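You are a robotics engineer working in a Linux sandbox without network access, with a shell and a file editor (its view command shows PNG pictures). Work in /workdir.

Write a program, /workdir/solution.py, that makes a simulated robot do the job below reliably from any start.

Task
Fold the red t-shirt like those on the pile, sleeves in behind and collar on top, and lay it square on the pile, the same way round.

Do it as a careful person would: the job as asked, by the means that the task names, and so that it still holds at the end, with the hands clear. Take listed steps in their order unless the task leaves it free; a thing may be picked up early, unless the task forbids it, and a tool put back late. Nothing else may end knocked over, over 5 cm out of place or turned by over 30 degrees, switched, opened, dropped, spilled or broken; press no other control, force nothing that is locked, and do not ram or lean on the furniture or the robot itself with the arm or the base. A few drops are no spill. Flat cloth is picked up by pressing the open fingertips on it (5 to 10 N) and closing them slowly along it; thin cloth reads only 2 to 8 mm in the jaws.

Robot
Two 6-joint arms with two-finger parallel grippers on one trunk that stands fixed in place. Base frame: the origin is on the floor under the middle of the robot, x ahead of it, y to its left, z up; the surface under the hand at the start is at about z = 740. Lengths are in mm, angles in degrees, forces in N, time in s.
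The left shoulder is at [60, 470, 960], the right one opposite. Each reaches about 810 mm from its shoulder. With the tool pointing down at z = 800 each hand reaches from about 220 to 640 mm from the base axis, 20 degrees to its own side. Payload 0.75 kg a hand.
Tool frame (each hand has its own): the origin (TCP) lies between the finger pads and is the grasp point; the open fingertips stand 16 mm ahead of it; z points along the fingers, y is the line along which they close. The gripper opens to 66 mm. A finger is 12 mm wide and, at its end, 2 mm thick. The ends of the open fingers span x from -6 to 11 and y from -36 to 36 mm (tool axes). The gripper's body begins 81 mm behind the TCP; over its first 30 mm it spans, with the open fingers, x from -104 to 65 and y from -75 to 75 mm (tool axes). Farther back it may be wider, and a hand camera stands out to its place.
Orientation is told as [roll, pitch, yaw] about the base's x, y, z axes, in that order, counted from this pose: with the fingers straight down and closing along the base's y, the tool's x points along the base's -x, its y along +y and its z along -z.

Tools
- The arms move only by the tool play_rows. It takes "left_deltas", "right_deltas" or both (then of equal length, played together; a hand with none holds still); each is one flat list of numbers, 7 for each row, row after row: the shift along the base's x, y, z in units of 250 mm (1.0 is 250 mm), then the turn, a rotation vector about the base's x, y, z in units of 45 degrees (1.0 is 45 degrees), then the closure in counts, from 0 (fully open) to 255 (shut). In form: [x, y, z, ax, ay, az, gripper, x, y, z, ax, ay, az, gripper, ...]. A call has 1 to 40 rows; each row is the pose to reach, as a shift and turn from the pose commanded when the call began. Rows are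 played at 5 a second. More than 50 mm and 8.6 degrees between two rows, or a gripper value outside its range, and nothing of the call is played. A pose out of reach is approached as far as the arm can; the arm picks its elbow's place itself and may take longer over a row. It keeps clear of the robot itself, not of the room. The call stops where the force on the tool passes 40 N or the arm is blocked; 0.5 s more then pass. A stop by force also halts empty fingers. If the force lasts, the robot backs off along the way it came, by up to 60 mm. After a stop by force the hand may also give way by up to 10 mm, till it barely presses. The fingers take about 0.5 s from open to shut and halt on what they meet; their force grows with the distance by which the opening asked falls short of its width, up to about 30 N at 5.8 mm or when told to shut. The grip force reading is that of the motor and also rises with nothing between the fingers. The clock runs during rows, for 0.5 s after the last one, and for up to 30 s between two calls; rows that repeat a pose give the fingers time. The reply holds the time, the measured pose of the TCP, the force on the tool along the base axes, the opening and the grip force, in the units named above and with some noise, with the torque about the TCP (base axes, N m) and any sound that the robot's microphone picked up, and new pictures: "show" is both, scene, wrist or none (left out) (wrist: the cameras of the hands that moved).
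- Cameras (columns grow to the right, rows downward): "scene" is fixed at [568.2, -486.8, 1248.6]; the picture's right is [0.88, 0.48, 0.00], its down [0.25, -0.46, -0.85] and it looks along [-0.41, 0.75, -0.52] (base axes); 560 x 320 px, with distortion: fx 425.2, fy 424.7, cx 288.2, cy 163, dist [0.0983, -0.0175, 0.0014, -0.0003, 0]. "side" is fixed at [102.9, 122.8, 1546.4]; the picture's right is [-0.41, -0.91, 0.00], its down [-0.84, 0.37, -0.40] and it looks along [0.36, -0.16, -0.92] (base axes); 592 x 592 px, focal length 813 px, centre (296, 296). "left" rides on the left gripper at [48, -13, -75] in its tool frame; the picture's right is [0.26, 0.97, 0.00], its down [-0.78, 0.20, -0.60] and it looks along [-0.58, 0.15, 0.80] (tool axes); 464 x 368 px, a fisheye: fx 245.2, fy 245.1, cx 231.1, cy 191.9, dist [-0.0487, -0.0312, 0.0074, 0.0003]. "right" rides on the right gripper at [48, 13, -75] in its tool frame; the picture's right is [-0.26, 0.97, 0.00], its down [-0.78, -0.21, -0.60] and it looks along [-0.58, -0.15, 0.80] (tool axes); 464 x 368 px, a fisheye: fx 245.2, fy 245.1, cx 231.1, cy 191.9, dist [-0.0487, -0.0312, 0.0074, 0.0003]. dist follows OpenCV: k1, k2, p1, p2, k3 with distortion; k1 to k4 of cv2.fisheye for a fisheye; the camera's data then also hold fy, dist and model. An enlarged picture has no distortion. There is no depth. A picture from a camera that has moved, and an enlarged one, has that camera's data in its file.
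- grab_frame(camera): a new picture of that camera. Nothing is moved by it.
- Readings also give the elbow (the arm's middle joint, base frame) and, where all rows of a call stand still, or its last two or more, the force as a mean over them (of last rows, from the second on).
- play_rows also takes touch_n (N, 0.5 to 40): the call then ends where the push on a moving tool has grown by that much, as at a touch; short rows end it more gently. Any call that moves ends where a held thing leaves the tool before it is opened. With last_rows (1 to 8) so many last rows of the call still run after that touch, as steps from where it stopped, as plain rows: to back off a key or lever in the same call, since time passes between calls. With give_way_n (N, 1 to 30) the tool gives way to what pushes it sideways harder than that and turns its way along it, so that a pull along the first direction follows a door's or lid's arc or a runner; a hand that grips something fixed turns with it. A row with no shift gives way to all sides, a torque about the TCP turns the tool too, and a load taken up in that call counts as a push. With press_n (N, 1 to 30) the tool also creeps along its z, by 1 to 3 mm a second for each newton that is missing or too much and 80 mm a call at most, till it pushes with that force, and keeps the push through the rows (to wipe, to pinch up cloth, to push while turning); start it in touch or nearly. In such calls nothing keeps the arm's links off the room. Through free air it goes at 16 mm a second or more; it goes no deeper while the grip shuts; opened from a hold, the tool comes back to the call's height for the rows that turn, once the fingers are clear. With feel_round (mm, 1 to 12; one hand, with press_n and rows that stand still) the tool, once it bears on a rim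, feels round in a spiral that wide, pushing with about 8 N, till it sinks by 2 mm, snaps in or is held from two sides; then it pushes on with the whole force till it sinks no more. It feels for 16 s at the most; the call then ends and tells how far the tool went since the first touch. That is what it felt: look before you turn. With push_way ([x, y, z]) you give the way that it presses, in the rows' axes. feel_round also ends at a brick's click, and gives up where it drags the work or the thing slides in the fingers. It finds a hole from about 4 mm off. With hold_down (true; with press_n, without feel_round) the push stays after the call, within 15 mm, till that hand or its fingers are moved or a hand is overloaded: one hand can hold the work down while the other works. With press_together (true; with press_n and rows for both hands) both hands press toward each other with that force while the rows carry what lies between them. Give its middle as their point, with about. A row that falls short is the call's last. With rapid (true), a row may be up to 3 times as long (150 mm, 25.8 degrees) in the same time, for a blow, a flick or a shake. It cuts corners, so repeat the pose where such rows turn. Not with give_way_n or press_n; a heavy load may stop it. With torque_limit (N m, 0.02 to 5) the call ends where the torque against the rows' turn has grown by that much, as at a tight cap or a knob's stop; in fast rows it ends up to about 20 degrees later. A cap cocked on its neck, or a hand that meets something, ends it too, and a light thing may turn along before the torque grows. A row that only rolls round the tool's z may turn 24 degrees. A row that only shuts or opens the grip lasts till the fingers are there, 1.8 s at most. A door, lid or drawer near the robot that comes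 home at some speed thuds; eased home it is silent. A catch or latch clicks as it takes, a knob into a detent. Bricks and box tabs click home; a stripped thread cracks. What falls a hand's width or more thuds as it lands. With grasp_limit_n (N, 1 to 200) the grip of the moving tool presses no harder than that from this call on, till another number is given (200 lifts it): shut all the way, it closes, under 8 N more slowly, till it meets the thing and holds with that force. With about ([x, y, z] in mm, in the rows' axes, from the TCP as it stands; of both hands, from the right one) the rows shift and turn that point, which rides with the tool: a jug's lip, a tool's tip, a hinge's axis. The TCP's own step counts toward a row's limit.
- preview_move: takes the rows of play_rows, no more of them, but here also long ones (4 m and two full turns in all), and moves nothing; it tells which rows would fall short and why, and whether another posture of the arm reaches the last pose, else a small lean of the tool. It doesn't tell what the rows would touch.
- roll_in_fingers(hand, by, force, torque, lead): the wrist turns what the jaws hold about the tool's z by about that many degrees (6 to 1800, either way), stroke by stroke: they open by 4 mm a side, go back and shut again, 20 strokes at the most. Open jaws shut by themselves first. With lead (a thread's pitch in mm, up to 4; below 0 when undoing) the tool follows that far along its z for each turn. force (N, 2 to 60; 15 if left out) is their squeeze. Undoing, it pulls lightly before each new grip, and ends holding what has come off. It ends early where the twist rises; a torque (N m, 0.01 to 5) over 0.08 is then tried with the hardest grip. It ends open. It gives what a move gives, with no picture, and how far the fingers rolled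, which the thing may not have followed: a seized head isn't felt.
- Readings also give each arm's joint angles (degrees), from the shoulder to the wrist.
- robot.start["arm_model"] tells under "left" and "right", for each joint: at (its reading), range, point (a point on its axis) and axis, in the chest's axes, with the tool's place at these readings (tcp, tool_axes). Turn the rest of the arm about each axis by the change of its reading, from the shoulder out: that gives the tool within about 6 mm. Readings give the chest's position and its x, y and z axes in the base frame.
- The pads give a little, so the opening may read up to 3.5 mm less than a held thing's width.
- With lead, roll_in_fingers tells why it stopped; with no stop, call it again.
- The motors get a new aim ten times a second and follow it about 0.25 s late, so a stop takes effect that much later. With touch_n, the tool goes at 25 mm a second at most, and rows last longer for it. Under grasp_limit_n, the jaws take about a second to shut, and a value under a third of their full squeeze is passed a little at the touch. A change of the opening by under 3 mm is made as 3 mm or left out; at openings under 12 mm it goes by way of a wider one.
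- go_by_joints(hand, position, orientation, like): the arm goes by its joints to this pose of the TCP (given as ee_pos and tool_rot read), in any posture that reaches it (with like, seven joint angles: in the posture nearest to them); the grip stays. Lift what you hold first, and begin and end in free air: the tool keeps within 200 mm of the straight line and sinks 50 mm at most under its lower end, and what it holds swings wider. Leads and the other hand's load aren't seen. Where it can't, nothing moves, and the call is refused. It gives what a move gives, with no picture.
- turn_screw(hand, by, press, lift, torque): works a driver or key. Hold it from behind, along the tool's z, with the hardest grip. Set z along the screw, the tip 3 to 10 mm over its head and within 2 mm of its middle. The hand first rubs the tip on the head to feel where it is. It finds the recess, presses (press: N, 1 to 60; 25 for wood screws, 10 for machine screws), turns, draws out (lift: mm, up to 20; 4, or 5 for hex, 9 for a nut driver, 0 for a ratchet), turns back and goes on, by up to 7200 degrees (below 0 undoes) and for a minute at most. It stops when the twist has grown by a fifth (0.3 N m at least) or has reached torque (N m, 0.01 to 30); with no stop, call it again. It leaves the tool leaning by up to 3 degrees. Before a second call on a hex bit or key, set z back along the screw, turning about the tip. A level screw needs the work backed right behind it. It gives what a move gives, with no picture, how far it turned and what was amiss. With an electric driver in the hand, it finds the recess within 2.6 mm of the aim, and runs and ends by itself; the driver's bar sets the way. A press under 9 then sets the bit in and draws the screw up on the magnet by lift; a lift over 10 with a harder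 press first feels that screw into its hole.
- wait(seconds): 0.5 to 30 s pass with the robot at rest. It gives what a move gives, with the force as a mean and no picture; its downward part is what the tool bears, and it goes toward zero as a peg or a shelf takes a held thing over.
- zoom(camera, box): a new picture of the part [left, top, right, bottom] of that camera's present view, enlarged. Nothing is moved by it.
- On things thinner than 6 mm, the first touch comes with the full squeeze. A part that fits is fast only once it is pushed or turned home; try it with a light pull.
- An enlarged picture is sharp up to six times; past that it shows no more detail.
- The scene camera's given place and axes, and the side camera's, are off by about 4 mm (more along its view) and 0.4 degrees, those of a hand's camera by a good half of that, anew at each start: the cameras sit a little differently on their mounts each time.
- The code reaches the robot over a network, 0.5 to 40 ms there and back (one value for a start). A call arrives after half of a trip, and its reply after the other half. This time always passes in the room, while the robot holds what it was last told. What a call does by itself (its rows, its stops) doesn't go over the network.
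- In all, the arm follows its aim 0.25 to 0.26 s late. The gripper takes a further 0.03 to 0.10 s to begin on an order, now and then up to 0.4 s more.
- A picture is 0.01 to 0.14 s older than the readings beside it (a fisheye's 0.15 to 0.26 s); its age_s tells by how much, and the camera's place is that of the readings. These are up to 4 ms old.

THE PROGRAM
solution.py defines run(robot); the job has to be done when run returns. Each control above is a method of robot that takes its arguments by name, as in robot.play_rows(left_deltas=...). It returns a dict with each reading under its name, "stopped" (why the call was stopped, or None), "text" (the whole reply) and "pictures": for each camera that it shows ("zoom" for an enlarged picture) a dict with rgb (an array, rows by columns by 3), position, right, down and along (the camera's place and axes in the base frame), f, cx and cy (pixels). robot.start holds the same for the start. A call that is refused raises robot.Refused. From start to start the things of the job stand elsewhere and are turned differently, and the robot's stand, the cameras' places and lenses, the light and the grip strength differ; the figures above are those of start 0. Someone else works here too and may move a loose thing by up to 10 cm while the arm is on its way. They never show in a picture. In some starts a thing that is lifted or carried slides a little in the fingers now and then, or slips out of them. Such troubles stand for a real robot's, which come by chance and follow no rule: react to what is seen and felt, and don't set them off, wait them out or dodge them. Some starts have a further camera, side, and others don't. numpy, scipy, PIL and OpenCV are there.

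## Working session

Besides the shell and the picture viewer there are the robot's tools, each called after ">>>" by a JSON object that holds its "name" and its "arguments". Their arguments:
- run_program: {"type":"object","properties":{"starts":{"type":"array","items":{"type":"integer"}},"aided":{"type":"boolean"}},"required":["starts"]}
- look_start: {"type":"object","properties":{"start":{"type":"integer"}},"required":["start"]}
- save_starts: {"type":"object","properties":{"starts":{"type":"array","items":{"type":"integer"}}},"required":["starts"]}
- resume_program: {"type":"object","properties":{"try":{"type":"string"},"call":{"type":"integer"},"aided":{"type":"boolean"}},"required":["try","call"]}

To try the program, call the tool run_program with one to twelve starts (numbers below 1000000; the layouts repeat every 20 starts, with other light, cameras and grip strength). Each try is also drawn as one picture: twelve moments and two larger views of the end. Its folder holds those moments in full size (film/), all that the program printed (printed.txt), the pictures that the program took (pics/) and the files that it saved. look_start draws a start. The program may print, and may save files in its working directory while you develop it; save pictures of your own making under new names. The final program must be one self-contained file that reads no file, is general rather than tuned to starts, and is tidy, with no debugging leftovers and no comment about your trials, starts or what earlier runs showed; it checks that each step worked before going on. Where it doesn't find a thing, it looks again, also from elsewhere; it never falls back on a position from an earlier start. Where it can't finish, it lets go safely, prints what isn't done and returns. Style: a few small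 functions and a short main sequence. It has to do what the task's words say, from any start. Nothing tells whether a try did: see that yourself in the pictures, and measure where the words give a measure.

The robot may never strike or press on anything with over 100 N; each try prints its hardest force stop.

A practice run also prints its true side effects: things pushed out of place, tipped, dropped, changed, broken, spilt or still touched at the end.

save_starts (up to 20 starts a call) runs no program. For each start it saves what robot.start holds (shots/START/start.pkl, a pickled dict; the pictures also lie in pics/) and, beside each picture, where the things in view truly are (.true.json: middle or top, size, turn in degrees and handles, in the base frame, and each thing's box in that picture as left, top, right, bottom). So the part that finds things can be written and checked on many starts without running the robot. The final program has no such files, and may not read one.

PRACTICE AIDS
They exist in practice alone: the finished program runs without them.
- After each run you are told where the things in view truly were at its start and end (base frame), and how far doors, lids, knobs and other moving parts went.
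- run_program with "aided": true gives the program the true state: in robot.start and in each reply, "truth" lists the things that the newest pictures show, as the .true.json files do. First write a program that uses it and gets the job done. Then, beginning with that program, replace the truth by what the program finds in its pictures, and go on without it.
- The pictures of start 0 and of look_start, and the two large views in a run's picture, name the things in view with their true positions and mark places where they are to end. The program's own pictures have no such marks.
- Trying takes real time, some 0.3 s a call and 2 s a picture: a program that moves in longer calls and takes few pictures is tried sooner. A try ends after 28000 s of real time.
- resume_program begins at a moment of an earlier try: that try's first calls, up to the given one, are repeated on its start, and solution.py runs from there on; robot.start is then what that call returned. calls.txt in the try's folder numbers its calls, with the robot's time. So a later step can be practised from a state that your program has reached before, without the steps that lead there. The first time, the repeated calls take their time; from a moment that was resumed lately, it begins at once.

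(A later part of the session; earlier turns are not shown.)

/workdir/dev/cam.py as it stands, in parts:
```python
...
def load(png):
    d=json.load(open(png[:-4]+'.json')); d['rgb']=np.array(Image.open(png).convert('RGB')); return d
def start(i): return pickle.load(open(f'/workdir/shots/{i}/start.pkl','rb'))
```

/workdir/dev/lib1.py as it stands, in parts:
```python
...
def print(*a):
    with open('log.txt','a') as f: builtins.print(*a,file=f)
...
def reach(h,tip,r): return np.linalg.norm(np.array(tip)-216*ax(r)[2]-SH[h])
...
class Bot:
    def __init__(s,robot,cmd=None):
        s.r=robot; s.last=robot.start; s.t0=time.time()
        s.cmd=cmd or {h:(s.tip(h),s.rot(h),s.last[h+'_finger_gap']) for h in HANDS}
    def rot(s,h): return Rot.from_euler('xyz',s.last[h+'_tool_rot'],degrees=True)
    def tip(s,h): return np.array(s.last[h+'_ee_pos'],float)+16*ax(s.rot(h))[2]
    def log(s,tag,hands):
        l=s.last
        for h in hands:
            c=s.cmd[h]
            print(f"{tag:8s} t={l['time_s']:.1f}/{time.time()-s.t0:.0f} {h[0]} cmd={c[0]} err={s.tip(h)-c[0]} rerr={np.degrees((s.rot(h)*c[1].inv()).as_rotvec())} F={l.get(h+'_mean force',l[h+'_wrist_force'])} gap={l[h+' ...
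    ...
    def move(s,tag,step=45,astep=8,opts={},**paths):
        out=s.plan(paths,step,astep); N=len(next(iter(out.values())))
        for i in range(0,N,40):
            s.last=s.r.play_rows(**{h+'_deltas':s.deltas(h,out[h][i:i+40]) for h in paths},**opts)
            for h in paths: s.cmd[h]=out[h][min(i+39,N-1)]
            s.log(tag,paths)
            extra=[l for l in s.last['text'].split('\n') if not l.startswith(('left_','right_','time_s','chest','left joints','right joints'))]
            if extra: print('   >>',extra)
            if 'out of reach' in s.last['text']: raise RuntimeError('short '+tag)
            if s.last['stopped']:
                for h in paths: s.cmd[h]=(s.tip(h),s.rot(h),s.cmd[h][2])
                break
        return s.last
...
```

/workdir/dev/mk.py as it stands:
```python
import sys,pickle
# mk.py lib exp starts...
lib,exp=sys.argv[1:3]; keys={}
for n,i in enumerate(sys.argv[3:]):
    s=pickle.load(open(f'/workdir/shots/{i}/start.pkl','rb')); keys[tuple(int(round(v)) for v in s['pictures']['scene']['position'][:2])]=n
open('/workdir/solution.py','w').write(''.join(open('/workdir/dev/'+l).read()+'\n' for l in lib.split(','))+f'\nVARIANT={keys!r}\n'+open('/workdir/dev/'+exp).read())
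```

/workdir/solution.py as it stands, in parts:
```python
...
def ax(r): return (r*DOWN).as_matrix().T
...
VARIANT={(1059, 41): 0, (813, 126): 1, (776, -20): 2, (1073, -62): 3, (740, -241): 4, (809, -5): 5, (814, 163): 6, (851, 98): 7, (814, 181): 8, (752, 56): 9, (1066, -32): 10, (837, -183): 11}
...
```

```bash
cd /workdir/dev; cat > a_base.py <<'E'
import cv2
import numpy as np
from scipy.optimize import least_squares
from scipy.spatial.transform import Rotation as Rot

HANDS = ('left', 'right')
SIDE = {'left': 1, 'right': -1}
OTHER = {'left': 'right', 'right': 'left'}
TABLE = 741.0
PLATFORM_X, PLATFORM_Z = 180.0, 832.0      # front edge of the robot's own stand
FINGERS_DOWN = Rot.from_matrix(np.diag([-1.0, 1.0, -1.0]))
TIP, WRIST, REACH = 16.0, 216.0, 586.0     # TCP to fingertips, fingertips to wrist, shoulder to wrist

# Half the outline of a T-shirt, hem to neck: (along from the hem, across from the middle).
HALF_SHIRT = np.array([(0, 166), (265, 166), (247, 205), (343, 260), (407, 143),
                       (444, 50), (436, 29), (433, 0)], float)


class Trouble(Exception):
    """A step did not work."""


# ---------------------------------------------------------------- geometry

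def vec(*values):
    return np.array(values, float)


def unit(v):
    return v / (np.linalg.norm(v) + 1e-9)


def at(xy, height=0.0):
    return vec(xy[0], xy[1], TABLE + height)


def turned(v, angle):
    c, s = np.cos(np.radians(angle)), np.sin(np.radians(angle))
    return np.asarray(v, float) @ np.array([[c, s], [-s, c]])


def place(pose, points):
    """Points of a thing's own frame in the base frame; pose is (x, y, degrees)."""
    return turned(points, pose[2]) + pose[:2]


def heading(v):
    return np.degrees(np.arctan2(v[1], v[0]))


def shoulder(hand):
    return vec(60, 470 * SIDE[hand], 960)


def fingers(rot):
    return (rot * FINGERS_DOWN).apply([0, 0, 1])


def posture(hand, tip, yaw=0.0, lean=(0, 0)):
    """Turn of the tool: the wrist leans along `lean` (degrees long), and more where the
    robot's stand is in the way or the arm would not reach."""
    lean = vec(*lean)
    crowding = PLATFORM_X + 75 - tip[0] - max(tip[2] - TABLE - 15, 0)
    if crowding > 0:
        lean[0] = max(lean[0], 0.42 * crowding)
    inward = unit((shoulder(hand) - tip)[:2])
    for extra in range(70):
        x, y = np.radians(lean + extra * inward)
        rot = Rot.from_rotvec([-y, x, 0]) * Rot.from_euler('z', yaw, degrees=True)
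        if np.linalg.norm(tip - WRIST * fingers(rot) - shoulder(hand)) <= REACH:
            break
    return rot


def swing(hand, tip):
    """How the arm is swung about its upright axis to be at this place."""
    return Rot.from_euler('z', heading(tip - shoulder(hand)), degrees=True)


# ---------------------------------------------------------------- arms

class Arms:
    """Both arms, driven by waypoints (fingertip place, turn, opening, least number of rows)."""

    def __init__(self, robot):
        self.robot = robot
        self.reading = robot.start
        self.fixed_cameras = [c for c in robot.start['pictures'] if c not in HANDS]
        self.skew = {h: Rot.identity() for h in HANDS}     # true turn of a tool against its reading
        self.aim = {h: (self.tip(h), self.rot(h), self.gap(h)) for h in HANDS}

    def rot(self, hand):
        return Rot.from_euler('xyz', self.reading[hand + '_tool_rot'], degrees=True)

    def tip(self, hand):
        return vec(*self.reading[hand + '_ee_pos']) + TIP * fingers(self.rot(hand))

    def gap(self, hand):
        return self.reading[hand + '_finger_gap']

    def lag(self, hand):
        return self.tip(hand) - self.aim[hand][0]

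    def skew_at(self, hand, tip):
        return swing(hand, tip) * self.skew[hand] * swing(hand, tip).inv()

    def rows(self, paths):
        rows = {h: [self.aim[h]] for h in paths}
        for waypoints in zip(*paths.values()):
            goals, count = {}, 1
            for hand, waypoint in zip(paths, waypoints):
                tip, rot, gap, least = (*waypoint, None, None, None)[:4]
                last = rows[hand][-1]
                tip = last[0] if tip is None else tip
                rot = last[1] if rot is None else self.skew_at(hand, tip).inv() * rot
                goals[hand] = (tip - last[0], (rot * last[1].inv()).as_rotvec(), 0 if gap is None else gap - last[2])
                count = max(count, least or 1, np.linalg.norm(goals[hand][0]) / 45,
                            np.degrees(np.linalg.norm(goals[hand][1])) / 8)
            for hand, (shift, turn, opening) in goals.items():
                tip, rot, gap = rows[hand][-1]
                rows[hand] += [(tip + shift * t, Rot.from_rotvec(turn * t) * rot, gap + opening * t)
                               for t in np.linspace(0, 1, int(np.ceil(count)) + 1)[1:]]
        return {h: rows[h][1:] for h in paths}

    def deltas(self, hand, rows):
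        tip0, rot0, _ = self.aim[hand]
        flat = []
        for tip, rot, gap in rows:
            flat += ((tip - tip0 - TIP * (fingers(rot) - fingers(rot0))) / 250).tolist()
            flat += (np.degrees((rot * rot0.inv()).as_rotvec()) / 45).tolist()
            flat.append(int(round(255 * (1 - np.clip(gap, 0, 66) / 66))))
        return flat

    def move(self, paths):
        """Plays the hands' waypoints together. False if the move was stopped or fell short."""
        rows = self.rows(paths)
        for first in range(0, len(next(iter(rows.values()))), 40):
            part = {h: rows[h][first:first + 40] for h in rows}
            self.reading = self.robot.play_rows(**{h + '_deltas': self.deltas(h, part[h]) for h in part})
            done = not self.reading['stopped'] and 'out of reach' not in self.reading['text']
            for h in part:
                self.aim[h] = part[h][-1] if done else (self.tip(h), self.rot(h), self.aim[h][2])
            if not done:
                return False
        return True

    def picture(self, camera):
        pic = dict(self.robot.grab_frame(camera=camera)['pictures'][camera])
        if camera in HANDS:
            pic.update(hand=camera, tip=self.tip(camera))
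            pic = moved_camera(pic, np.r_[0, 0, 0, self.skew_at(camera, pic['tip']).as_rotvec()])
        pic['map'] = cloth_map(pic['rgb'])
        return pic


# ---------------------------------------------------------------- seeing

def cloth_map(rgb):
    """Per pixel: +1 on red cloth, -1 on the bare top, 0 on what is dark, such as the robot."""
    rgb = cv2.GaussianBlur(rgb.astype(np.float32), (0, 0), 0.7) + 4
    red = np.log(rgb) @ np.float32([1, -1.5, 0.5])
    lit = rgb[..., 0] > 0.42 * np.percentile(rgb[..., 0], 85)
    low, high = np.percentile(red[lit], [3, 97])
    for _ in range(6):
        split = low + np.clip((high - low) / 2, 0.13, 0.24)
        above = red[lit] > split
        low, high = np.median(red[lit][~above]), np.median(red[lit][above]) if above.any() else high
    return (np.clip((red - split) / (0.6 * (split - low)), -1, 1) * lit).astype(np.float32)


def moved_camera(pic, change):
    """The picture with its camera shifted by change[:3] and turned by change[3:]."""
    turn = Rot.from_rotvec(change[3:]).as_matrix()
    pivot = np.asarray(pic.get('tip', pic['position']), float)
    return {**pic, 'position': pivot + turn @ (pic['position'] - pivot) + change[:3],
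            **{axis: turn @ pic[axis] for axis in ('right', 'down', 'along')}}


def camera_axes(pic):
    return np.array([pic['right'], pic['down'], pic['along']], float)


def pixels(pic, points):
    x, y, z = np.moveaxis((points - pic['position']) @ camera_axes(pic).T, -1, 0)
    off_axis = np.hypot(x, y) + 1e-9
    angle = np.arctan2(off_axis, z)
    if pic.get('model') == 'fisheye':
        scale = angle * np.polyval([*pic['dist'][3::-1], 1], angle ** 2) / off_axis
        x, y, seen = x * scale, y * scale, angle < 1.05
    else:
        k1, k2, p1, p2, k3 = pic.get('dist', np.zeros(5))
        x, y, seen = x / np.maximum(z, 1), y / np.maximum(z, 1), angle < 0.85
        r2 = x * x + y * y
        scale = np.polyval([k3, k2, k1, 1], r2)
        x, y = (x * scale + 2 * p1 * x * y + p2 * (r2 + 2 * x * x),
                y * scale + 2 * p2 * x * y + p1 * (r2 + 2 * y * y))
    cx, _, cz = pic['position']
    over_stand = points[..., 0] + (cx - points[..., 0]) * (PLATFORM_Z - points[..., 2]) / (cz - points[..., 2])
    seen &= (over_stand > PLATFORM_X + 4) | (cx > PLATFORM_X)
    u, v = pic['f'] * x + pic['cx'] - 0.5, pic.get('fy', pic['f']) * y + pic['cy'] - 0.5
    return np.where(seen, u, -9).astype(np.float32), v.astype(np.float32)


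def cloth_at(pic, xy, z):
    """The cloth map at a 2-D array of places at height z; 0 where the camera doesn't see."""
    points = np.dstack([xy, np.broadcast_to(z, xy.shape[:2])])
    return cv2.remap(pic['map'], *pixels(pic, points), cv2.INTER_LINEAR)


def rim(polygon, counts=None, spacing=12.0):
    """Points along a counter-clockwise polygon, their outward normals and their number per side."""
    sides = np.roll(polygon, -1, 0) - polygon
    lengths = np.linalg.norm(sides, axis=1)
    if counts is None:
        counts = np.maximum(np.round(lengths / spacing).astype(int) - 1, 0)
    side = np.repeat(np.arange(len(polygon)), counts)
    share = np.concatenate([np.arange(1, n + 1) / (n + 1) for n in counts])
    normals = sides[:, ::-1] * (1, -1) / lengths[:, None]
    return polygon[side] + sides[side] * share[:, None], normals[side], counts


def edge_offsets(pic, points, normals, z, span):
    """How far out along each normal the nearest edge of cloth lies; nan where none is seen."""
    steps = np.arange(-span - 8, span + 8.5)
    value = cloth_at(pic, points[:, None] + normals[:, None] * steps[:, None], z)
    mean = cv2.blur(value, (7, 1))
    here, beyond = value[:, 8:-8], value[:, 9:-7]
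    edge = (mean[:, 3:-13] > 0.6) & (mean[:, 13:-3] < -0.6) & (here >= 0) & (beyond < 0)
    nearest = np.argmin(np.where(edge, abs(steps[8:-8]), np.inf), axis=1)
    offsets = steps[8:-8] + here / np.maximum(here - beyond, 1e-6)
    return np.where(edge.any(1), offsets[np.arange(len(points)), nearest], np.nan)


def fit(outline, guess, spread, pics, z, spans=(40, 16, 8)):
    """Fits outline(parameters) to the edges in the pictures, with each camera free to sit a
    little off. Gives the parameters, the pictures set right and the share of the rim seen."""
    n, counts = len(guess), rim(outline(guess))[2]
    prior = np.r_[guess, np.zeros(6 * len(pics))]
    scale = np.concatenate([spread] + [[4, 4, 4, .04, .04, .04] if 'hand' in pic else [3, 3, 3, .006, .006, .006]
                                       for pic in pics])

    def unpack(free):
        values = prior + free * scale
        return values[:n], [moved_camera(pic, c) for pic, c in zip(pics, values[n:].reshape(-1, 6))]

    def misses(free, sightings, noise):
        values, views = unpack(free)
        points, normals, _ = rim(outline(values), counts)
        out = [free]
        for view, (seen, rays) in zip(views, sightings):
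            rays, eye = rays @ camera_axes(view), view['position']
            hits = eye[:2] + rays[:, :2] * (z - eye[2]) / rays[:, 2:]
            miss = np.sum((hits - points[seen]) * normals[seen], axis=1) / noise
            out.append(0.5 * miss / (1 + miss ** 2) ** 0.25)
        return np.concatenate(out)

    free = np.zeros(len(prior))
    for span in spans:
        values, views = unpack(free)
        points, normals, _ = rim(outline(values), counts)
        sightings = []
        for view in views:
            offsets = edge_offsets(view, points, normals, z, span)
            seen = np.isfinite(offsets)
            hits = np.c_[(points + normals * offsets[:, None])[seen], np.full(seen.sum(), z)]
            sightings.append((seen, (hits - view['position']) @ camera_axes(view).T))
        free = least_squares(misses, free, args=(sightings, span / 8), max_nfev=15).x
    return (*unpack(free), np.any([seen for seen, _ in sightings], axis=0).mean())


def rough_pose(shape, pics, z, box, angles):
    """The pose in box (x0, x1, y0, y1) at which the polygon `shape` best covers red cloth."""
    cell, half = 6.0, 55
    xs, ys = (np.arange(lo - half * cell, hi + half * cell, cell) for lo, hi in (box[:2], box[2:]))
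    grid = np.dstack(np.meshgrid(xs, ys))
    top = np.clip(sum(cloth_at(pic, grid, z) for pic in pics), -1, 1)
    middle = (shape.min(0) + shape.max(0)) / 2
    best = (-np.inf, None)
    for angle in angles:
        inside = np.zeros((2 * half + 1,) * 2, np.float32)
        cv2.fillPoly(inside, [np.int32(np.round(turned(shape - middle, angle) / cell + half))], 1)
        scores = cv2.matchTemplate(top, 2 * inside - cv2.dilate(inside, np.ones((11, 11))), cv2.TM_CCORR)
        _, score, _, (i, j) = cv2.minMaxLoc(scores)
        if score > best[0]:
            best = (score, vec(*(grid[j + half, i + half] - turned(middle, angle)), angle))
    return best[1]


def near_shift(pic, polygon, point, z):
    """How far the outline lies, around this point of it, from where it is thought to be."""
    points, normals, _ = rim(polygon, spacing=4)
    near = np.linalg.norm(points - point, axis=1) < 70
    points, normals, change = points[near], normals[near], np.zeros(3)
    arm = points - point
    effect = np.c_[normals, (arm[:, 0] * normals[:, 1] - arm[:, 1] * normals[:, 0]) / 100]
    for span in (25, 10):
        expected = effect @ change
        offsets = expected + edge_offsets(pic, points + normals * expected[:, None], normals, z, span)
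        seen = np.isfinite(offsets)
        if seen.sum() < 5:
            return None
        weight = 1 / (1 + (np.linalg.norm(arm, axis=1) / 25) ** 2)[seen]
        change = least_squares(lambda c: np.r_[(effect[seen] @ c - offsets[seen]) * weight, c / 15],
                               change, loss='soft_l1').x
    return change[:2]
E
cat > b_act.py <<'E'


# ---------------------------------------------------------------- the shirt

class Shirt:
    """The shirt's pose and, for each folded side, its half width at both ends and where it begins."""

    def __init__(self):
        self.pose = None
        self.sides = {}

    def shape(self, sides=None):
        halves = {h: HALF_SHIRT for h in HANDS}
        for h, (near, far, begin) in (sides or self.sides).items():
            top = np.interp(far, HALF_SHIRT[5:2:-1, 1], HALF_SHIRT[5:2:-1, 0])
            halves[h] = np.array([(begin, near), (top, far), *HALF_SHIRT[5:]])
        return np.r_[halves['right'] * (1, -1), halves['left'][-2::-1]]

    def outline(self):
        return place(self.pose, self.shape())

    def locate(self, pics):
        def sides(values):
            return dict(zip(self.sides, values[3:].reshape(-1, 3)))

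        z = TABLE + 1 + 1.5 * len(self.sides)
        pose = rough_pose(self.shape(), pics, z, (280, 620, -220, 220), range(-40, 41, 5))
        values, views, seen = fit(lambda v: place(v, self.shape(sides(v))),
                                  np.concatenate([pose, *self.sides.values()]),
                                  np.r_[25, 25, 5, np.tile([20, 20, 8], len(self.sides))], pics, z)
        self.pose, self.sides = values[:3], sides(values)
        return views, seen


def survey(arms, shirt):
    arms.move({h: [(vec(300, 200 * SIDE[h], 1010), Rot.identity(), 66), (None, None, None, 2)] for h in HANDS})
    pics = [arms.picture(c) for c in (*HANDS, *arms.fixed_cameras)]
    views, seen = shirt.locate(pics)
    for pic, view in zip(pics[:2], views):
        frame = swing(pic['hand'], pic['tip'])
        change = Rot.from_matrix(camera_axes(view).T @ camera_axes(pic))
        arms.skew[pic['hand']] = frame.inv() * change * frame * arms.skew[pic['hand']]
    note('survey', shirt.pose, shirt.sides, 'seen', round(seen, 2), [np.degrees(s.as_rotvec()) for s in arms.skew.values()])
    if seen < 0.4:
        raise Trouble('shirt not found')


def must(done, what):
    if not done:
        raise Trouble(what)


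def slide(arms, shirt, pose, spots):
    """Presses shut fingertips on the spots (hand: place on the shirt, yaw, lean) and slides it to pose."""
    def waypoint(h, where, height, rows=1, spread=0):
        spot, yaw, lean = spots[h]
        tip = at(place(where, spot + spread * unit(spot - middle)), height)
        return tip, posture(h, tip, yaw, lean), 0, rows

    middle = np.mean([s[0] for s in spots.values()], axis=0)
    must(arms.move({h: [waypoint(h, shirt.pose, 110), waypoint(h, shirt.pose, 20, 3)] for h in spots}), 'reach for slide')
    depth = {h: P['sdepth'] + arms.lag(h)[2] for h in spots}
    way = max(np.linalg.norm(place(pose, s[0]) - place(shirt.pose, s[0])) for s in spots.values())
    end = pose + np.r_[unit(pose[:2] - shirt.pose[:2]) * 9, 0]
    must(arms.move({h: [waypoint(h, shirt.pose, -depth[h], 2), (None,),
                        waypoint(h, end, -depth[h], way / 16, 2), (None,), waypoint(h, end, 110, 3, 2)] for h in spots}), 'slide')


def pinch(arms, shirt, grips, z=TABLE + 1):
    """grips: hand -> dict(edge, inward, yaw, lean, gap, bite, tilt, stay). Gives where each hand's cloth lay."""
    held = {}
    for attempt in range(3):
        todo = {h: g for h, g in grips.items() if h not in held}
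        edge = {h: place(shirt.pose, g['edge']) for h, g in todo.items()}
        inward = {h: turned(g['inward'], shirt.pose[2]) for h, g in todo.items()}
        tilt = {h: g['tilt'] + (0, 3, -3)[attempt] for h, g in todo.items()}
        half = {h: (g['gap'] + 6 * attempt) / 2 for h, g in todo.items()}
        across = {h: half[h] * np.cos(np.radians(tilt[h])) for h in todo}
        rise = {h: half[h] * np.sin(np.radians(tilt[h])) for h in todo}
        bite = {h: g['bite'] + 4 * attempt for h, g in todo.items()}
        mid = {h: at(edge[h] + inward[h] * (bite[h] - across[h]), rise[h]) for h in todo}
        rot = {h: posture(h, mid[h], g['yaw'] + shirt.pose[2], g['lean'] - inward[h] * tilt[h]) for h, g in todo.items()}
        up = vec(0, 0, 1)
        must(arms.move({h: [(mid[h] + up * (60 if attempt else 110), rot[h], 2 * half[h]), (mid[h] + up * 36, None, None, 2), (None, None, None, 2)] for h in todo}), 'reach for pinch')
        for h in todo:
            shift = near_shift(arms.picture(h), shirt.outline(), edge[h], z)
            note('shift', h, shift)
            if shift is not None:
                mid[h] += np.r_[shift, 0]
        must(arms.move({h: [(mid[h] + up * 12 - arms.lag(h) * (1, 1, 0), None, None, 2)] for h in todo}), 'lower')
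        aim = {h: mid[h] - arms.lag(h) - up * P['depth'] for h in todo}
        must(arms.move({h: [(aim[h], None, None, 2)] for h in todo}), 'press')
        shut = {h: vec(*(inward[h] * across[h] * g['stay']), -0.8 * rise[h]) for h, g in todo.items()}
        ok = arms.move({h: [(aim[h] + shut[h], None, 0, 5), (None,)] for h in todo})
        arms.move({h: [(at(mid[h] + shut[h], 10), None, 0, 2)] for h in todo})
        for h, g in todo.items():
            note('pinch', h, attempt, arms.gap(h), {k: g[k] for k in ('gap', 'bite', 'tilt', 'stay')})
            if arms.gap(h) > 1:
                held[h] = g['edge'] + g['inward'] * bite[h]
        if len(held) == len(grips):
            return held
    raise Trouble('pinch')


def mirrored(point, a, b):
    along = unit(b - a)
    return 2 * (a + along * ((point - a) @ along)) - point


def fold(arms, shirt, grips, crease, pose):
    """Pinches two edge points, draws the shirt to pose and lays them over across the crease."""
    held = pinch(arms, shirt, grips)
    pull, over, clear = {}, {}, {}
    for h, g in grips.items():
        a, b = place(pose, held[h]), place(pose, mirrored(held[h], *crease))
        way = unit(b - a)
        radius = np.linalg.norm(b - a) / 2
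        b = b + way * g['beyond']
        yaw0 = g['yaw'] + pose[2]
        yaw1 = yaw0 + 2 * (heading(way) - heading(turned(g['inward'], pose[2])) + 180) % 720 - 360
        rows = max(np.linalg.norm(at(a) - arms.aim[h][0]) / 20, 2)
        pull[h] = [(at(a, g['carry']), posture(h, at(a, g['carry']), yaw0, g['lean']), 0, rows)]
        over[h] = []
        for t in np.linspace(0, 1, P['n'] + 1)[1:]:
            tip = at(a + (b - a) * t, radius * g['arc'] * (1 - abs(2 * t - 1) ** 1.5) + g['carry'] * (1 - t) + g['land'] * t)
            over[h].append((tip, posture(h, tip, yaw0 + (yaw1 - yaw0) * t, g['lean'] + way * g['follow'] * t)))
        out, off = at(b + way * g['sweep'], g['land'] + 10), at(b + way * g['sweep'] * (1 if g['follow'] else 0), 120)
        clear[h] = [(None, None, 22), (out, posture(h, out, yaw1, g['lean'] + way * g['follow']), 22, 3), (off, posture(h, off, yaw1, g['lean']), 22, 3)]
    must(arms.move(pull), 'pull')
    must(min(arms.gap(h) for h in grips) > 1, 'lost in pull')
    must(arms.move(over), 'over')
    note('landed', [arms.gap(h) for h in grips])
    snap(arms, 'scene')
    must(arms.move(clear), 'clear')


def fold_side(arms, shirt, hand, width, grip_pose, work_pose):
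    s, other = SIDE[hand], OTHER[hand]
    if P['two'] and hand == 'right':
        spots = {'left': (vec(325, 170), 0, (0, 0)), 'right': (vec(70, 20), 0, (0, 0))}
    elif hand == 'right':
        spots = {'left': (vec(231, 0) + 190 * unit(grip_pose[:2] - shirt.pose[:2]), 0, (0, 0))}
    else:
        spots = {'right': (vec(300, 22 - shirt.sides['right'][1]), 0, (0, 0)), 'left': (vec(70, 22 - shirt.sides['right'][0] if P['two'] else 5), 0, (0, 0))}
    slide(arms, shirt, grip_pose, spots)
    survey(arms, shirt)
    cuff = HALF_SHIRT[2:4] * (1, s)
    along = unit(cuff[1] - cuff[0])
    common = dict(lean=vec(0, 0), gap=P['gap'], bite=P['bite'], tilt=P['tilt'], stay=P['stay'], carry=10)
    grips = {hand: dict(common, edge=cuff[0] + P['s'] * (cuff[1] - cuff[0]), inward=turned(along, -90 * s), yaw=heading(along),
                        arc=P['arc1'], land=14, follow=0, beyond=P['b1'], sweep=25),
             other: dict(common, edge=vec(26, s * HALF_SHIRT[0, 1]), inward=vec(0, -s), yaw=0,
                         arc=P['arc2'], land=8, follow=P['follow'], beyond=P['b2'], sweep=20)}
    fold(arms, shirt, grips, (vec(0, s * width[0]), vec(425, s * width[1])), work_pose)
    shirt.sides[hand] = vec(*width, 0)
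    survey(arms, shirt)


def fold_hem(arms, shirt, length, grip_pose, work_pose):
    if shirt.pose[0] < grip_pose[0] - 6:
        slide(arms, shirt, vec(grip_pose[0], 0, 0), {h: (vec(170, SIDE[h] * 65), 90 * SIDE[h], (0, 18 * SIDE[h])) for h in HANDS})
        survey(arms, shirt)
    mid = (shirt.sides['left'][0] - shirt.sides['right'][0]) / 2
    grips = {h: dict(edge=vec(shirt.sides[h][2], mid + SIDE[h] * P['hv']), inward=vec(1, 0), yaw=90 * SIDE[h], lean=vec(0, P['hlean'] * SIDE[h]),
                     gap=P['hgap'], bite=P['hbite'], tilt=P['htilt'], stay=P['hstay'], carry=30,
                     arc=P['harc'], land=P['hland'], follow=0, beyond=P['hb'], sweep=P['hsweep']) for h in HANDS}
    begin = HALF_SHIRT[5, 0] - length
    fold(arms, shirt, grips, (vec(begin, -1), vec(begin, 1)), work_pose)
    for h in HANDS:
        shirt.sides[h] = vec(shirt.sides[h][:2].mean(), shirt.sides[h][1], begin)
    survey(arms, shirt)


def carry(arms, shirt, pile, top):
    h = 'right'
    left, right = shirt.sides['left'], shirt.sides['right']
    begin = (left[2] + right[2]) / 2
    if P['edge'] == 'side':
        edge, inward, yaw0 = vec((begin + 430) / 2, -right[:2].mean()), vec(0, 1), 0
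        yaw1, size, way = pile[2], left[:2].mean() + right[:2].mean(), turned((0, 1), pile[2])
    else:
        edge, inward, yaw0 = vec(begin, (left[0] - right[0]) / 2), vec(1, 0), -90
        yaw1, size, way = 90 + pile[2], 440 - begin, turned((-1, 0), pile[2])
    grip = dict(edge=edge, inward=inward, yaw=yaw0, lean=vec(0, 0), gap=P['cgap'], bite=P['cbite'], tilt=P['ctilt'], stay=P['cstay'])
    pinch(arms, shirt, {h: grip}, TABLE + 6)
    snap(arms, h)
    yaw0 += shirt.pose[2]
    p, depth = arms.aim[h][0], P['cdepth']
    hang, n = size - depth, turned(inward, shirt.pose[2])
    high = top - TABLE + hang + 25
    p1 = at(p[:2] + n * 20, hang * 0.6)
    p2 = at(p[:2] + n * 20, hang + 15)
    s0 = at(pile[:2] - way * (size / 2 - 10), high)
    p3 = at((p2 + s0)[:2] / 2 + (0, 60), high)
    must(arms.move({h: [(p1, posture(h, p1, yaw0), 0, 6), (p2, posture(h, p2, yaw0), 0, 4), (p3, posture(h, p3, (yaw0 + yaw1) / 2), 0, 6), (s0, posture(h, s0, yaw1), 0, 8), (None, None, None, 2)]}), 'lift')
    snap(arms, 'scene', h)
    s1 = s0 - (0, 0, 25 + P['cover'])
    s2 = vec(*(pile[:2] + way * (size / 2 - depth)), top + 12)
    path = [(s1, posture(h, s1, yaw1), 0, 3)]
    for t in np.linspace(0, 1, 13)[1:]:
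        q = s1 + (s2 - s1) * t + (0, 0, P['cbow'] * np.sin(np.pi * t))
        path.append((q, posture(h, q, yaw1, way * P['clean'] * min(1, 1.3 * t)), 0))
    must(arms.move({h: path + [(None,)]}), 'lay')
    snap(arms, 'scene', h)
    w, up = np.r_[way, 0], vec(0, 0, 1)
    far = 45 if P['edge'] == 'side' else 15
    must(arms.move({h: [(s2 + up * 6, None, 36), (s2 + w * far + up * 14, None, 36, 4), (s2 + w * far * 1.3 + up * 130, None, 36)]}), 'release')
    look_at_pile(arms, pile)


def look_at_pile(arms, pile):
    tip = vec(pile[0] - 20, pile[1], 1000)
    arms.move({'right': [(vec(pile[0] + 20, pile[1] + 40, 1000), posture('right', tip, arms.rot('right').as_euler('zyx', degrees=True)[0] / 2), 66), (tip, posture('right', tip, pile[2], (20, 0)), 66), (None, None, None, 2)]})
    snap(arms, 'right', 'scene')
E
cat > c_dev.py <<'E'

import time, builtins, traceback
np.set_printoptions(precision=1, suppress=True, linewidth=220)
def note(*a):
    with open('log.txt','a') as f: builtins.print(*a,file=f)
def snap(arms,*cams):
    for c in cams:
        if c in HANDS or c in arms.fixed_cameras: arms.picture(c)
T0=time.time()
_move=Arms.move
def move(s,paths):
    import sys
    ok=_move(s,paths); l=s.reading; fr=sys._getframe(1)
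    for h in paths: note(f"  {fr.f_code.co_name}:{fr.f_lineno} t={l['time_s']:.1f}/{time.time()-T0:.0f} {h[0]} aim={s.aim[h][0]} lag={s.lag(h)} F={l[h+'_wrist_force']} gap={s.gap(h)}")
    if not ok: note('   >>',[x for x in l['text'].split('\n') if not x.startswith(('left_','right_','time_s','chest'))])
    return ok
Arms.move=move
def variant(robot): return VARIANT.get(tuple(int(round(v)) for v in robot.start['pictures']['scene']['position'][:2]),0)
P={}
E
cat > e6.py <<'E'
BASE=dict(sdepth=3,depth=7,n=14,two=1,gap=40,bite=26,tilt=4,stay=0,s=0.68,arc1=0.65,arc2=0.8,b1=-8,b2=-6,follow=35,x2=205,
  hv=62,hlean=14,hgap=44,hbite=30,htilt=4,hstay=0,harc=0.75,hland=22,hb=-5,hsweep=25,
  edge='side',cgap=60,cbite=45,ctilt=12,cstay=0,cdepth=25,cover=25,cbow=0,clean=45)
VAR=[{},
 dict(two=0,stay=-1,hstay=-1,cstay=-1,ctilt=20),
 dict(stay=0.6,hstay=0.6,cstay=0.8,ctilt=9),
 dict(tilt=7,htilt=7,x2=258,edge='fold',clean=10),
 dict(tilt=2,htilt=2,x2=258,harc=0.55,edge='fold',clean=10,cstay=-0.7,cgap=50,cbite=36),
 dict(gap=34,bite=22,hgap=36,hbite=24,cgap=66,cbite=56,ctilt=8,cstay=0.3),
 dict(two=0,gap=48,bite=32,hgap=56,hbite=40,ctilt=40,cgap=66,cbite=44,cstay=-1),
 dict(stay=-0.5,tilt=6,hstay=-0.5,harc=0.95,ctilt=25,cstay=0.3,cbow=30),
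 dict(s=0.55,follow=15,hsweep=40,cgap=46,cbite=34,ctilt=14,cstay=0.3),
 dict(depth=4,sdepth=1,hv=70,hlean=8,edge='fold',clean=10,ctilt=25,cstay=0),
 dict(depth=10,hland=35,ctilt=18,cstay=-0.5,cbow=30),
 dict(gap=34,bite=22,stay=-1,tilt=6,hgap=36,hbite=24,hstay=-1,htilt=6,ctilt=55,cgap=60,cbite=28,cstay=-0.6)]
def run(robot):
    P.update(BASE); P.update(VAR[variant(robot)]); note(VAR[variant(robot)])
    t=max((t for t in robot.start['truth'] if t['name'].startswith('folded')),key=lambda t:t['centre'][2]); pile=vec(*t['centre'][:2],t['yaw']+90)
    arms,shirt=Arms(robot),Shirt()
    try:
        survey(arms,shirt)
        look_at_pile(arms,pile)
        fold_side(arms,shirt,'right',(94,94),vec(228,98,0),vec(205,0,0))
        r=shirt.sides['right']; w=np.clip(188-r[:2],84,104)
        fold_side(arms,shirt,'left',w,vec(232,-100,0),vec(P['x2'],10 if P['x2']<230 else 45,0))
        fold_hem(arms,shirt,229,vec(262,0,0),vec(200,0,0))
        carry(arms,shirt,pile,802)
    except Trouble as e: note('ABORT',e); print('ABORT',e)
    except Exception: note(traceback.format_exc()); print('CRASH')
E
cat > st5.py <<'E'
exec(open('a_base.py').read()+open('b_act.py').read())
from cam import start
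import time
np.set_printoptions(precision=1,suppress=True,linewidth=200)
for i in (0,1,6,10,14,16,17):
    s=start(i); pics=[]
    for c,p in s['pictures'].items():
        p=dict(p); p['map']=cloth_map(p['rgb'])
        if c in HANDS: p.update(hand=c,tip=vec(*s[c+'_ee_pos'])-(0,0,16))
        pics.append(p)
    t=time.time(); sh=Shirt(); v,seen=sh.locate(pics); print(i,sh.pose,seen,time.time()-t, near_shift(v[1],sh.outline()+(3,-4),vec(216,-166),742))
E
python3 st5.py; cd ..; python3 dev/mk.py a_base.py,b_act.py,c_dev.py e6.py 19 59 119 139 39 1 11 13 17 29 24 14
```

```text
0 [186.8  -0.1  -0.1] 1.0 0.28629422187805176 [-0.3  4.1]
1 [189.4  -2.6   0.1] 1.0 0.20890259742736816 [-0.   4.2]
6 [184.9   1.2  -0.3] 0.8449612403100775 0.19637322425842285 [0.  4.7]
10 [184.8  -1.1  -0.1] 1.0 0.21884775161743164 [0.  4.3]
14 [189.6   1.2  -0.2] 0.9457364341085271 0.24041056632995605 [0.  4.6]
16 [184.3  -1.2   0.1] 1.0 0.3091104030609131 [-0.   4.3]
17 [190.9  -1.    0. ] 1.0 0.2658681869506836 [-2.4  4.7]
```

```bash
cd /workdir/dev; cat > mock.py <<'E'
import sys,os,pickle,numpy as np,cv2
from scipy.spatial.transform import Rotation as Rot
from cam import start
st=int(sys.argv[1]); os.makedirs('/tmp/mock',exist_ok=True); os.chdir('/tmp/mock'); open('log.txt','w').close()
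G={}; exec(compile(open('/workdir/solution.py').read(),'solution.py','exec'),G)
D=G['FINGERS_DOWN']
class Arm:
    def __init__(s,m):
        s.m=m; s.q0=np.radians(m['at']); s.q=s.q0.copy(); s.ax=np.array(m['axis']); s.pt=np.array(m['point'])+[0,0,960]
        s.p0=np.array(m['tcp'])+[0,0,960]; s.R0=Rot.from_matrix(np.array(m['tool_axes']).T); s.rng=np.array(m['range']); s.ext=np.array([[999.,-999]]*7)
    def fk(s,q):
        R=np.eye(3); t=np.zeros(3); A=[];Pt=[]
        for i in range(7):
            A.append(R@s.ax[i]); Pt.append(R@s.pt[i]+t)
            r=Rot.from_rotvec(s.ax[i]*(q[i]-s.q0[i])).as_matrix(); t=t+R@(s.pt[i]-r@s.pt[i]); R=R@r
        p=R@s.p0+t; A=np.array(A); return p,Rot.from_matrix(R)*s.R0,np.vstack([np.cross(A,p-np.array(Pt)).T,A.T*200])
    def ik(s,p,R):
        for _ in range(30):
            a,b,J=s.fk(s.q); e=np.r_[p-a,(R*b.inv()).as_rotvec()*200]
            if np.linalg.norm(e)<.3: break
            s.q=s.q+np.clip(np.linalg.solve(J.T@J+30*np.eye(7),J.T@e),-.3,.3)
        d=np.degrees(s.q); s.ext[:,0]=np.minimum(s.ext[:,0],d); s.ext[:,1]=np.maximum(s.ext[:,1],d)
        bad=[i for i in range(7) if i!=2 and not s.rng[i,0]+3<d[i]<s.rng[i,1]-3]
        return (bad,d.round(),round(np.linalg.norm(e))) if bad or np.linalg.norm(e)>2 else None
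class Robot:
    class Refused(Exception): pass
    def __init__(s):
        s.start=start(st); s.t=0; s.n=0
        import json,glob
        tr=[t for f in glob.glob(f'/workdir/shots/{st}/pics/*right.true.json') for t in (lambda d: d if isinstance(d,list) else d.get('things',d))(json.load(open(f)))]
        s.start['truth']=tr; s.r={k:v for k,v in s.start.items() if k!='pictures'}
        s.arm={h:Arm(s.start['arm_model'][h]) for h in ('left','right')}
        s.cam={}
        for h in s.arm:
            p=s.start['pictures'][h]; R=Rot.from_euler('xyz',s.r[h+'_tool_rot'],degrees=True).as_matrix()
            s.cam[h]=(R.T@(np.array(p['position'])-s.r[h+'_ee_pos']),{k:R.T@p[k] for k in('right','down','along')})
    def play_rows(s,**kw):
        for h in s.arm:
            if h+'_deltas' not in kw: continue
            rows=np.array(kw[h+'_deltas']).reshape(-1,7); assert len(rows)<=40
            d=np.diff(np.vstack([np.zeros(7),rows]),axis=0); assert np.linalg.norm(d[:,:3],axis=1).max()*250<50,'long'
            p0=np.array(s.r[h+'_ee_pos']); R0=Rot.from_euler('xyz',s.r[h+'_tool_rot'],degrees=True); told=False; Rp=R0
            for row in rows:
                p=p0+row[:3]*250; R=Rot.from_rotvec(np.radians(row[3:6]*45))*R0; assert np.degrees((R*Rp.inv()).magnitude())<8.6; Rp=R
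                b=s.arm[h].ik(p,R*D)
                if b and not told:
                    f=sys._getframe(1)
                    while f.f_code.co_name in('move','must'): f=f.f_back
                    print('LIMIT',f.f_code.co_name,f.f_lineno,h,p.round(),b); told=True
            s.r[h+'_ee_pos']=list(p); s.r[h+'_tool_rot']=list(R.as_euler('xyz',degrees=True)); s.r[h+'_finger_gap']=max(2.5,66*(1-rows[-1,6]/255))
        s.t+=len(rows)*.2+.5; s.n+=1; s.r['time_s']=s.t; s.r['text']=''; return dict(s.r)
    def grab_frame(s,camera):
        p=dict(s.start['pictures'][camera]); s.n+=1
        if camera in s.cam:
            R=Rot.from_euler('xyz',s.r[camera+'_tool_rot'],degrees=True).as_matrix(); o,A=s.cam[camera]
            p['position']=list(R@o+s.r[camera+'_ee_pos']); p.update({k:list(R@v) for k,v in A.items()})
        im=np.full_like(p['rgb'],(200,180,140))
        for poly,z in WORLD():
            X=np.dstack(np.meshgrid(np.arange(poly[:,0].min(),poly[:,0].max(),.5),np.arange(poly[:,1].min(),poly[:,1].max(),.5)))
            m=np.zeros(X.shape[:2],np.uint8); cv2.fillPoly(m,[np.int32((poly-X[0,0])*2)],1); Q=X[m>0]
            u,v=G['pixels'](p,np.c_[Q,np.full(len(Q),z)]); u=np.int32(u+.5); v=np.int32(v+.5); ok=(u>=0)&(v>=0)&(u<im.shape[1])&(v<im.shape[0])
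            k=np.zeros(im.shape[:2],np.uint8); k[v[ok],u[ok]]=1; im[cv2.morphologyEx(k,cv2.MORPH_CLOSE,np.ones((3,3)))>0]=(190,70,65)
        p['rgb']=im; return {**s.r,'pictures':{camera:p}}
true=G['Shirt'](); true.pose=np.array([190.,0,0]); rb=Robot()
pl=max((t for t in rb.start['truth'] if t['name'].startswith('folded')),key=lambda t:t['centre'][2]); PILE=np.array([*pl['centre'][:2],pl['yaw']+90])
def WORLD(): return [(true.outline(),742),(G['place'](PILE,np.array([(-115,-95),(115,-95),(115,95),(-115,95.)])),802)]
_s,_f=G['slide'],G['fold']
def slide(arms,shirt,pose,*a): r=_s(arms,shirt,pose,*a); true.pose=pose.copy(); return r
def fold(arms,shirt,grips,crease,pose):
    r=_f(arms,shirt,grips,crease,pose); true.pose=pose.copy(); a,b=crease
    if abs(a[0]-b[0])>100: true.sides['left' if a[1]>0 else 'right']=np.array([abs(a[1]),abs(b[1]),0])
    else:
        for h in true.sides: true.sides[h][2]=a[0]
    return r
G['slide'],G['fold']=slide,fold
G['run'](rb); print(st,'time',round(rb.t),'calls',rb.n)
if len(sys.argv)>2:
    for h in rb.arm: print(h,rb.arm[h].ext.round().T)
E
python3 mock.py 19 v; grep -v "^  " /tmp/mock/log.txt | cut -c1-220; for s in 59 119 139 39 1 11 13 17 29 24 14; do python3 mock.py $s; done
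```

```text
LIMIT slide 371 left [ 299. -174.  752.] ([1], array([70., 67.,  0., 42., -0., 40., 70.]), 0)
19 time 104 calls 94
left [[ 21.   1.   0.  36.  -3.  25.   8.]
 [ 72.  67.   0. 108.  63.  92. 148.]]
right [[ -9. -12.   0.  38. -28.  25.   9.]
 [ 73.  65.   0. 121.  61. 111. 148.]]
{}
survey [189.9   0.3  -0. ] {} seen 1.0 [array([-0. ,  0.2, -0. ]), array([ 0.2,  0.3, -0. ])]
survey [227.5  96.8  -0.1] {} seen 1.0 [array([-0. ,  0.1, -0.1]), array([ 0.1,  0.5, -0.1])]
shift right [0.7 1.1]
shift left [0.2 1. ]
pinch right 0 2.5 {'gap': 40, 'bite': 26, 'tilt': 4, 'stay': 0}
pinch left 0 2.5 {'gap': 40, 'bite': 26, 'tilt': 4, 'stay': 0}
landed [2.5, 2.5]
survey [204.6   0.2   0. ] {'right': array([95.2, 95.4,  0.1])} seen 1.0 [array([-0.2,  0.2, -0.1]), array([0.1, 0.3, 0. ])]
survey [230.1 -98.7  -0. ] {'right': array([95.7, 95.1,  0.3])} seen 1.0 [array([-0.2,  0.2, -0.1]), array([0.3, 0.2, 0.1])]
shift left [ 1.5 -0.7]
shift right [ 1. -1.]
pinch left 0 2.5 {'gap': 40, 'bite': 26, 'tilt': 4, 'stay': 0}
pinch right 0 2.5 {'gap': 40, 'bite': 26, 'tilt': 4, 'stay': 0}
landed [2.5, 2.5]
survey [206.7  10.7  -0. ] {'right': array([95.4, 95.3, -1. ]), 'left': array([92.6, 92.9, -1.1])} seen 1.0 [array([ 0.1, -0.1,  0.1]), array([-0., -0., -0.])]
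survey [263.3   1.6  -0.1] {'right': array([96.2, 95.9, -1.3]), 'left': array([91.6, 92.7, -1.1])} seen 1.0 [array([0. , 0.1, 0. ]), array([-0. ,  0. , -0.2])]
shift left [-0.7 -0.2]
shift right [-0.2  0.1]
pinch left 0 2.5 {'gap': 44, 'bite': 30, 'tilt': 4, 'stay': 0}
pinch right 0 2.5 {'gap': 44, 'bite': 30, 'tilt': 4, 'stay': 0}
landed [2.5, 2.5]
survey [199.8   0.3  -0. ] {'right': array([ 94.9,  94.7, 213.9]), 'left': array([ 93.1,  93.5, 213.3])} seen 1.0 [array([-0.1,  0.1,  0. ]), array([ 0.1,  0. , -0.1])]
shift right [0.  0.8]
pinch right 0 2.5 {'gap': 60, 'bite': 45, 'tilt': 12, 'stay': 0}
LIMIT pinch 400 left [254. -75. 751.] ([1], array([71., 68.,  0., 35., -0., 81., 71.]), 0)
LIMIT pinch 401 left [254. -83. 759.] ([1], array([71., 71.,  0., 27., -0., 86., 71.]), 0)
LIMIT fold 435 left [249. -96. 767.] ([1], array([71., 68.,  0., 32.,  2., 80., 70.]), 0)
LIMIT pinch 400 right [257.  77. 750.] ([1], array([71., 69.,  0., 34., -1., 81., 71.]), 0)
LIMIT pinch 401 right [257.  81. 759.] ([1], array([71., 70.,  0., 30., -1., 84., 71.]), 0)
59 time 102 calls 94
LIMIT slide 371 left [ 300. -174.  752.] ([1], array([70., 67.,  0., 42., -0., 40., 70.]), 0)
LIMIT pinch 400 right [521. -67. 752.] ([1], array([39., 68.,  0., 36.,  7., 71., 37.]), 0)
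LIMIT pinch 401 right [521. -57. 759.] ([1], array([40., 70.,  0., 30.,  7., 74., 38.]), 0)
119 time 105 calls 94
LIMIT slide 371 left [ 299. -174.  752.] ([1], array([70., 68.,  0., 41., -0., 40., 70.]), 0)
139 time 99 calls 87
LIMIT slide 371 left [ 300. -174.  752.] ([1], array([70., 67.,  0., 41., -0., 40., 70.]), 0)
39 time 98 calls 87
LIMIT slide 371 left [ 300. -174.  752.] ([1], array([70., 67.,  0., 42., -0., 40., 70.]), 0)
1 time 104 calls 94
11 time 103 calls 94
LIMIT pinch 400 left [254. -72. 751.] ([1], array([71., 67.,  0., 36., -1., 81., 71.]), 0)
LIMIT pinch 401 left [254. -74. 759.] ([1], array([71., 67.,  0., 34., -1., 83., 71.]), 0)
LIMIT slide 371 left [ 300. -174.  752.] ([1], array([70., 67.,  0., 42., -0., 40., 70.]), 0)
LIMIT pinch 400 right [257.  71. 750.] ([1], array([71., 68.,  0., 36., -2., 81., 71.]), 0)
13 time 105 calls 94
LIMIT slide 371 left [ 300. -174.  752.] ([1], array([70., 67.,  0., 41., -0., 40., 70.]), 0)
17 time 104 calls 94
LIMIT slide 371 left [ 300. -174.  754.] ([1], array([70., 67.,  0., 42., -0., 40., 70.]), 0)
29 time 109 calls 94
LIMIT slide 371 left [ 299. -174.  752.] ([1], array([70., 68.,  0., 41., -0., 40., 70.]), 0)
24 time 105 calls 94
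LIMIT pinch 400 left [253. -74. 751.] ([1], array([71., 67.,  0., 37., -1., 80., 71.]), 0)
LIMIT pinch 401 left [253. -81. 759.] ([1], array([71., 69.,  0., 31., -1., 84., 71.]), 0)
LIMIT slide 371 left [ 300. -175.  752.] ([1], array([70., 68.,  0., 41., -0., 40., 70.]), 0)
LIMIT pinch 400 right [257.  73. 751.] ([1], array([71., 68.,  0., 35., -2., 82., 71.]), 0)
LIMIT pinch 401 right [257.  80. 759.] ([1], array([71., 71.,  0., 28., -2., 86., 71.]), 0)
LIMIT fold 435 right [252.  93. 767.] ([1], array([71., 68.,  0., 32.,  0., 81., 71.]), 0)
LIMIT carry 513 right [ 497. -277.  917.] ([5], array([ 33.,  60.,   0.,  31., -28., 126.,  48.]), 0)
LIMIT look_at_pile 519 right [ 492. -287.  966.] ([1, 3, 5], array([ 32.,  77.,   0., -18., -40., 146.,  24.]), 0)
14 time 104 calls 94
```

```bash
cd /workdir/dev; python3 - <<'E'
s=open('b_act.py').read()
s=s.replace("[(s2 + up * 6, None, 36), (s2 + w * far + up * 14, None, 36, 4), (s2 + w * far * 1.3 + up * 130, None, 36)]",
 "[(q, posture(h, q, yaw1, way * P['clean'] * k), 36, n) for q, k, n in ((s2 + up * 6, 1, 1), (s2 + w * far + up * 14, 1, 4), (s2 + w * far * 1.3 + up * 130, 0.3, 1))]")
s=s.replace("rot = {h: posture(h, mid[h], g['yaw']","rot = {h: posture(h, mid[h] + np.r_[inward[h] * across[h] * g['stay'] / 2, 0], g['yaw']")
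open('b_act.py','w').write(s)
s=open('e6.py').read()
s=s.replace("vec(228,98,0)","vec(228,106,0)").replace("vec(232,-100,0)","vec(230,-106,0)").replace("vec(200,0,0))","vec(200,-10,0))")
open('e6.py','w').write(s)
E
sed -i 's/s.rng\[i,0\]+3<d\[i\]<s.rng\[i,1\]-3/s.rng[i,0]+1.5<d[i]<s.rng[i,1]-1.5/' mock.py; cd ..;  python3 dev/mk.py a_base.py,b_act.py,c_dev.py e6.py 19 59 119 139 39 1 11 13 17 29 24 14; cd dev; for s in 59 119 13 14; do python3 mock.py $s; done
```

```text
59 time 102 calls 94
119 time 105 calls 94
13 time 104 calls 94
14 time 104 calls 94
```

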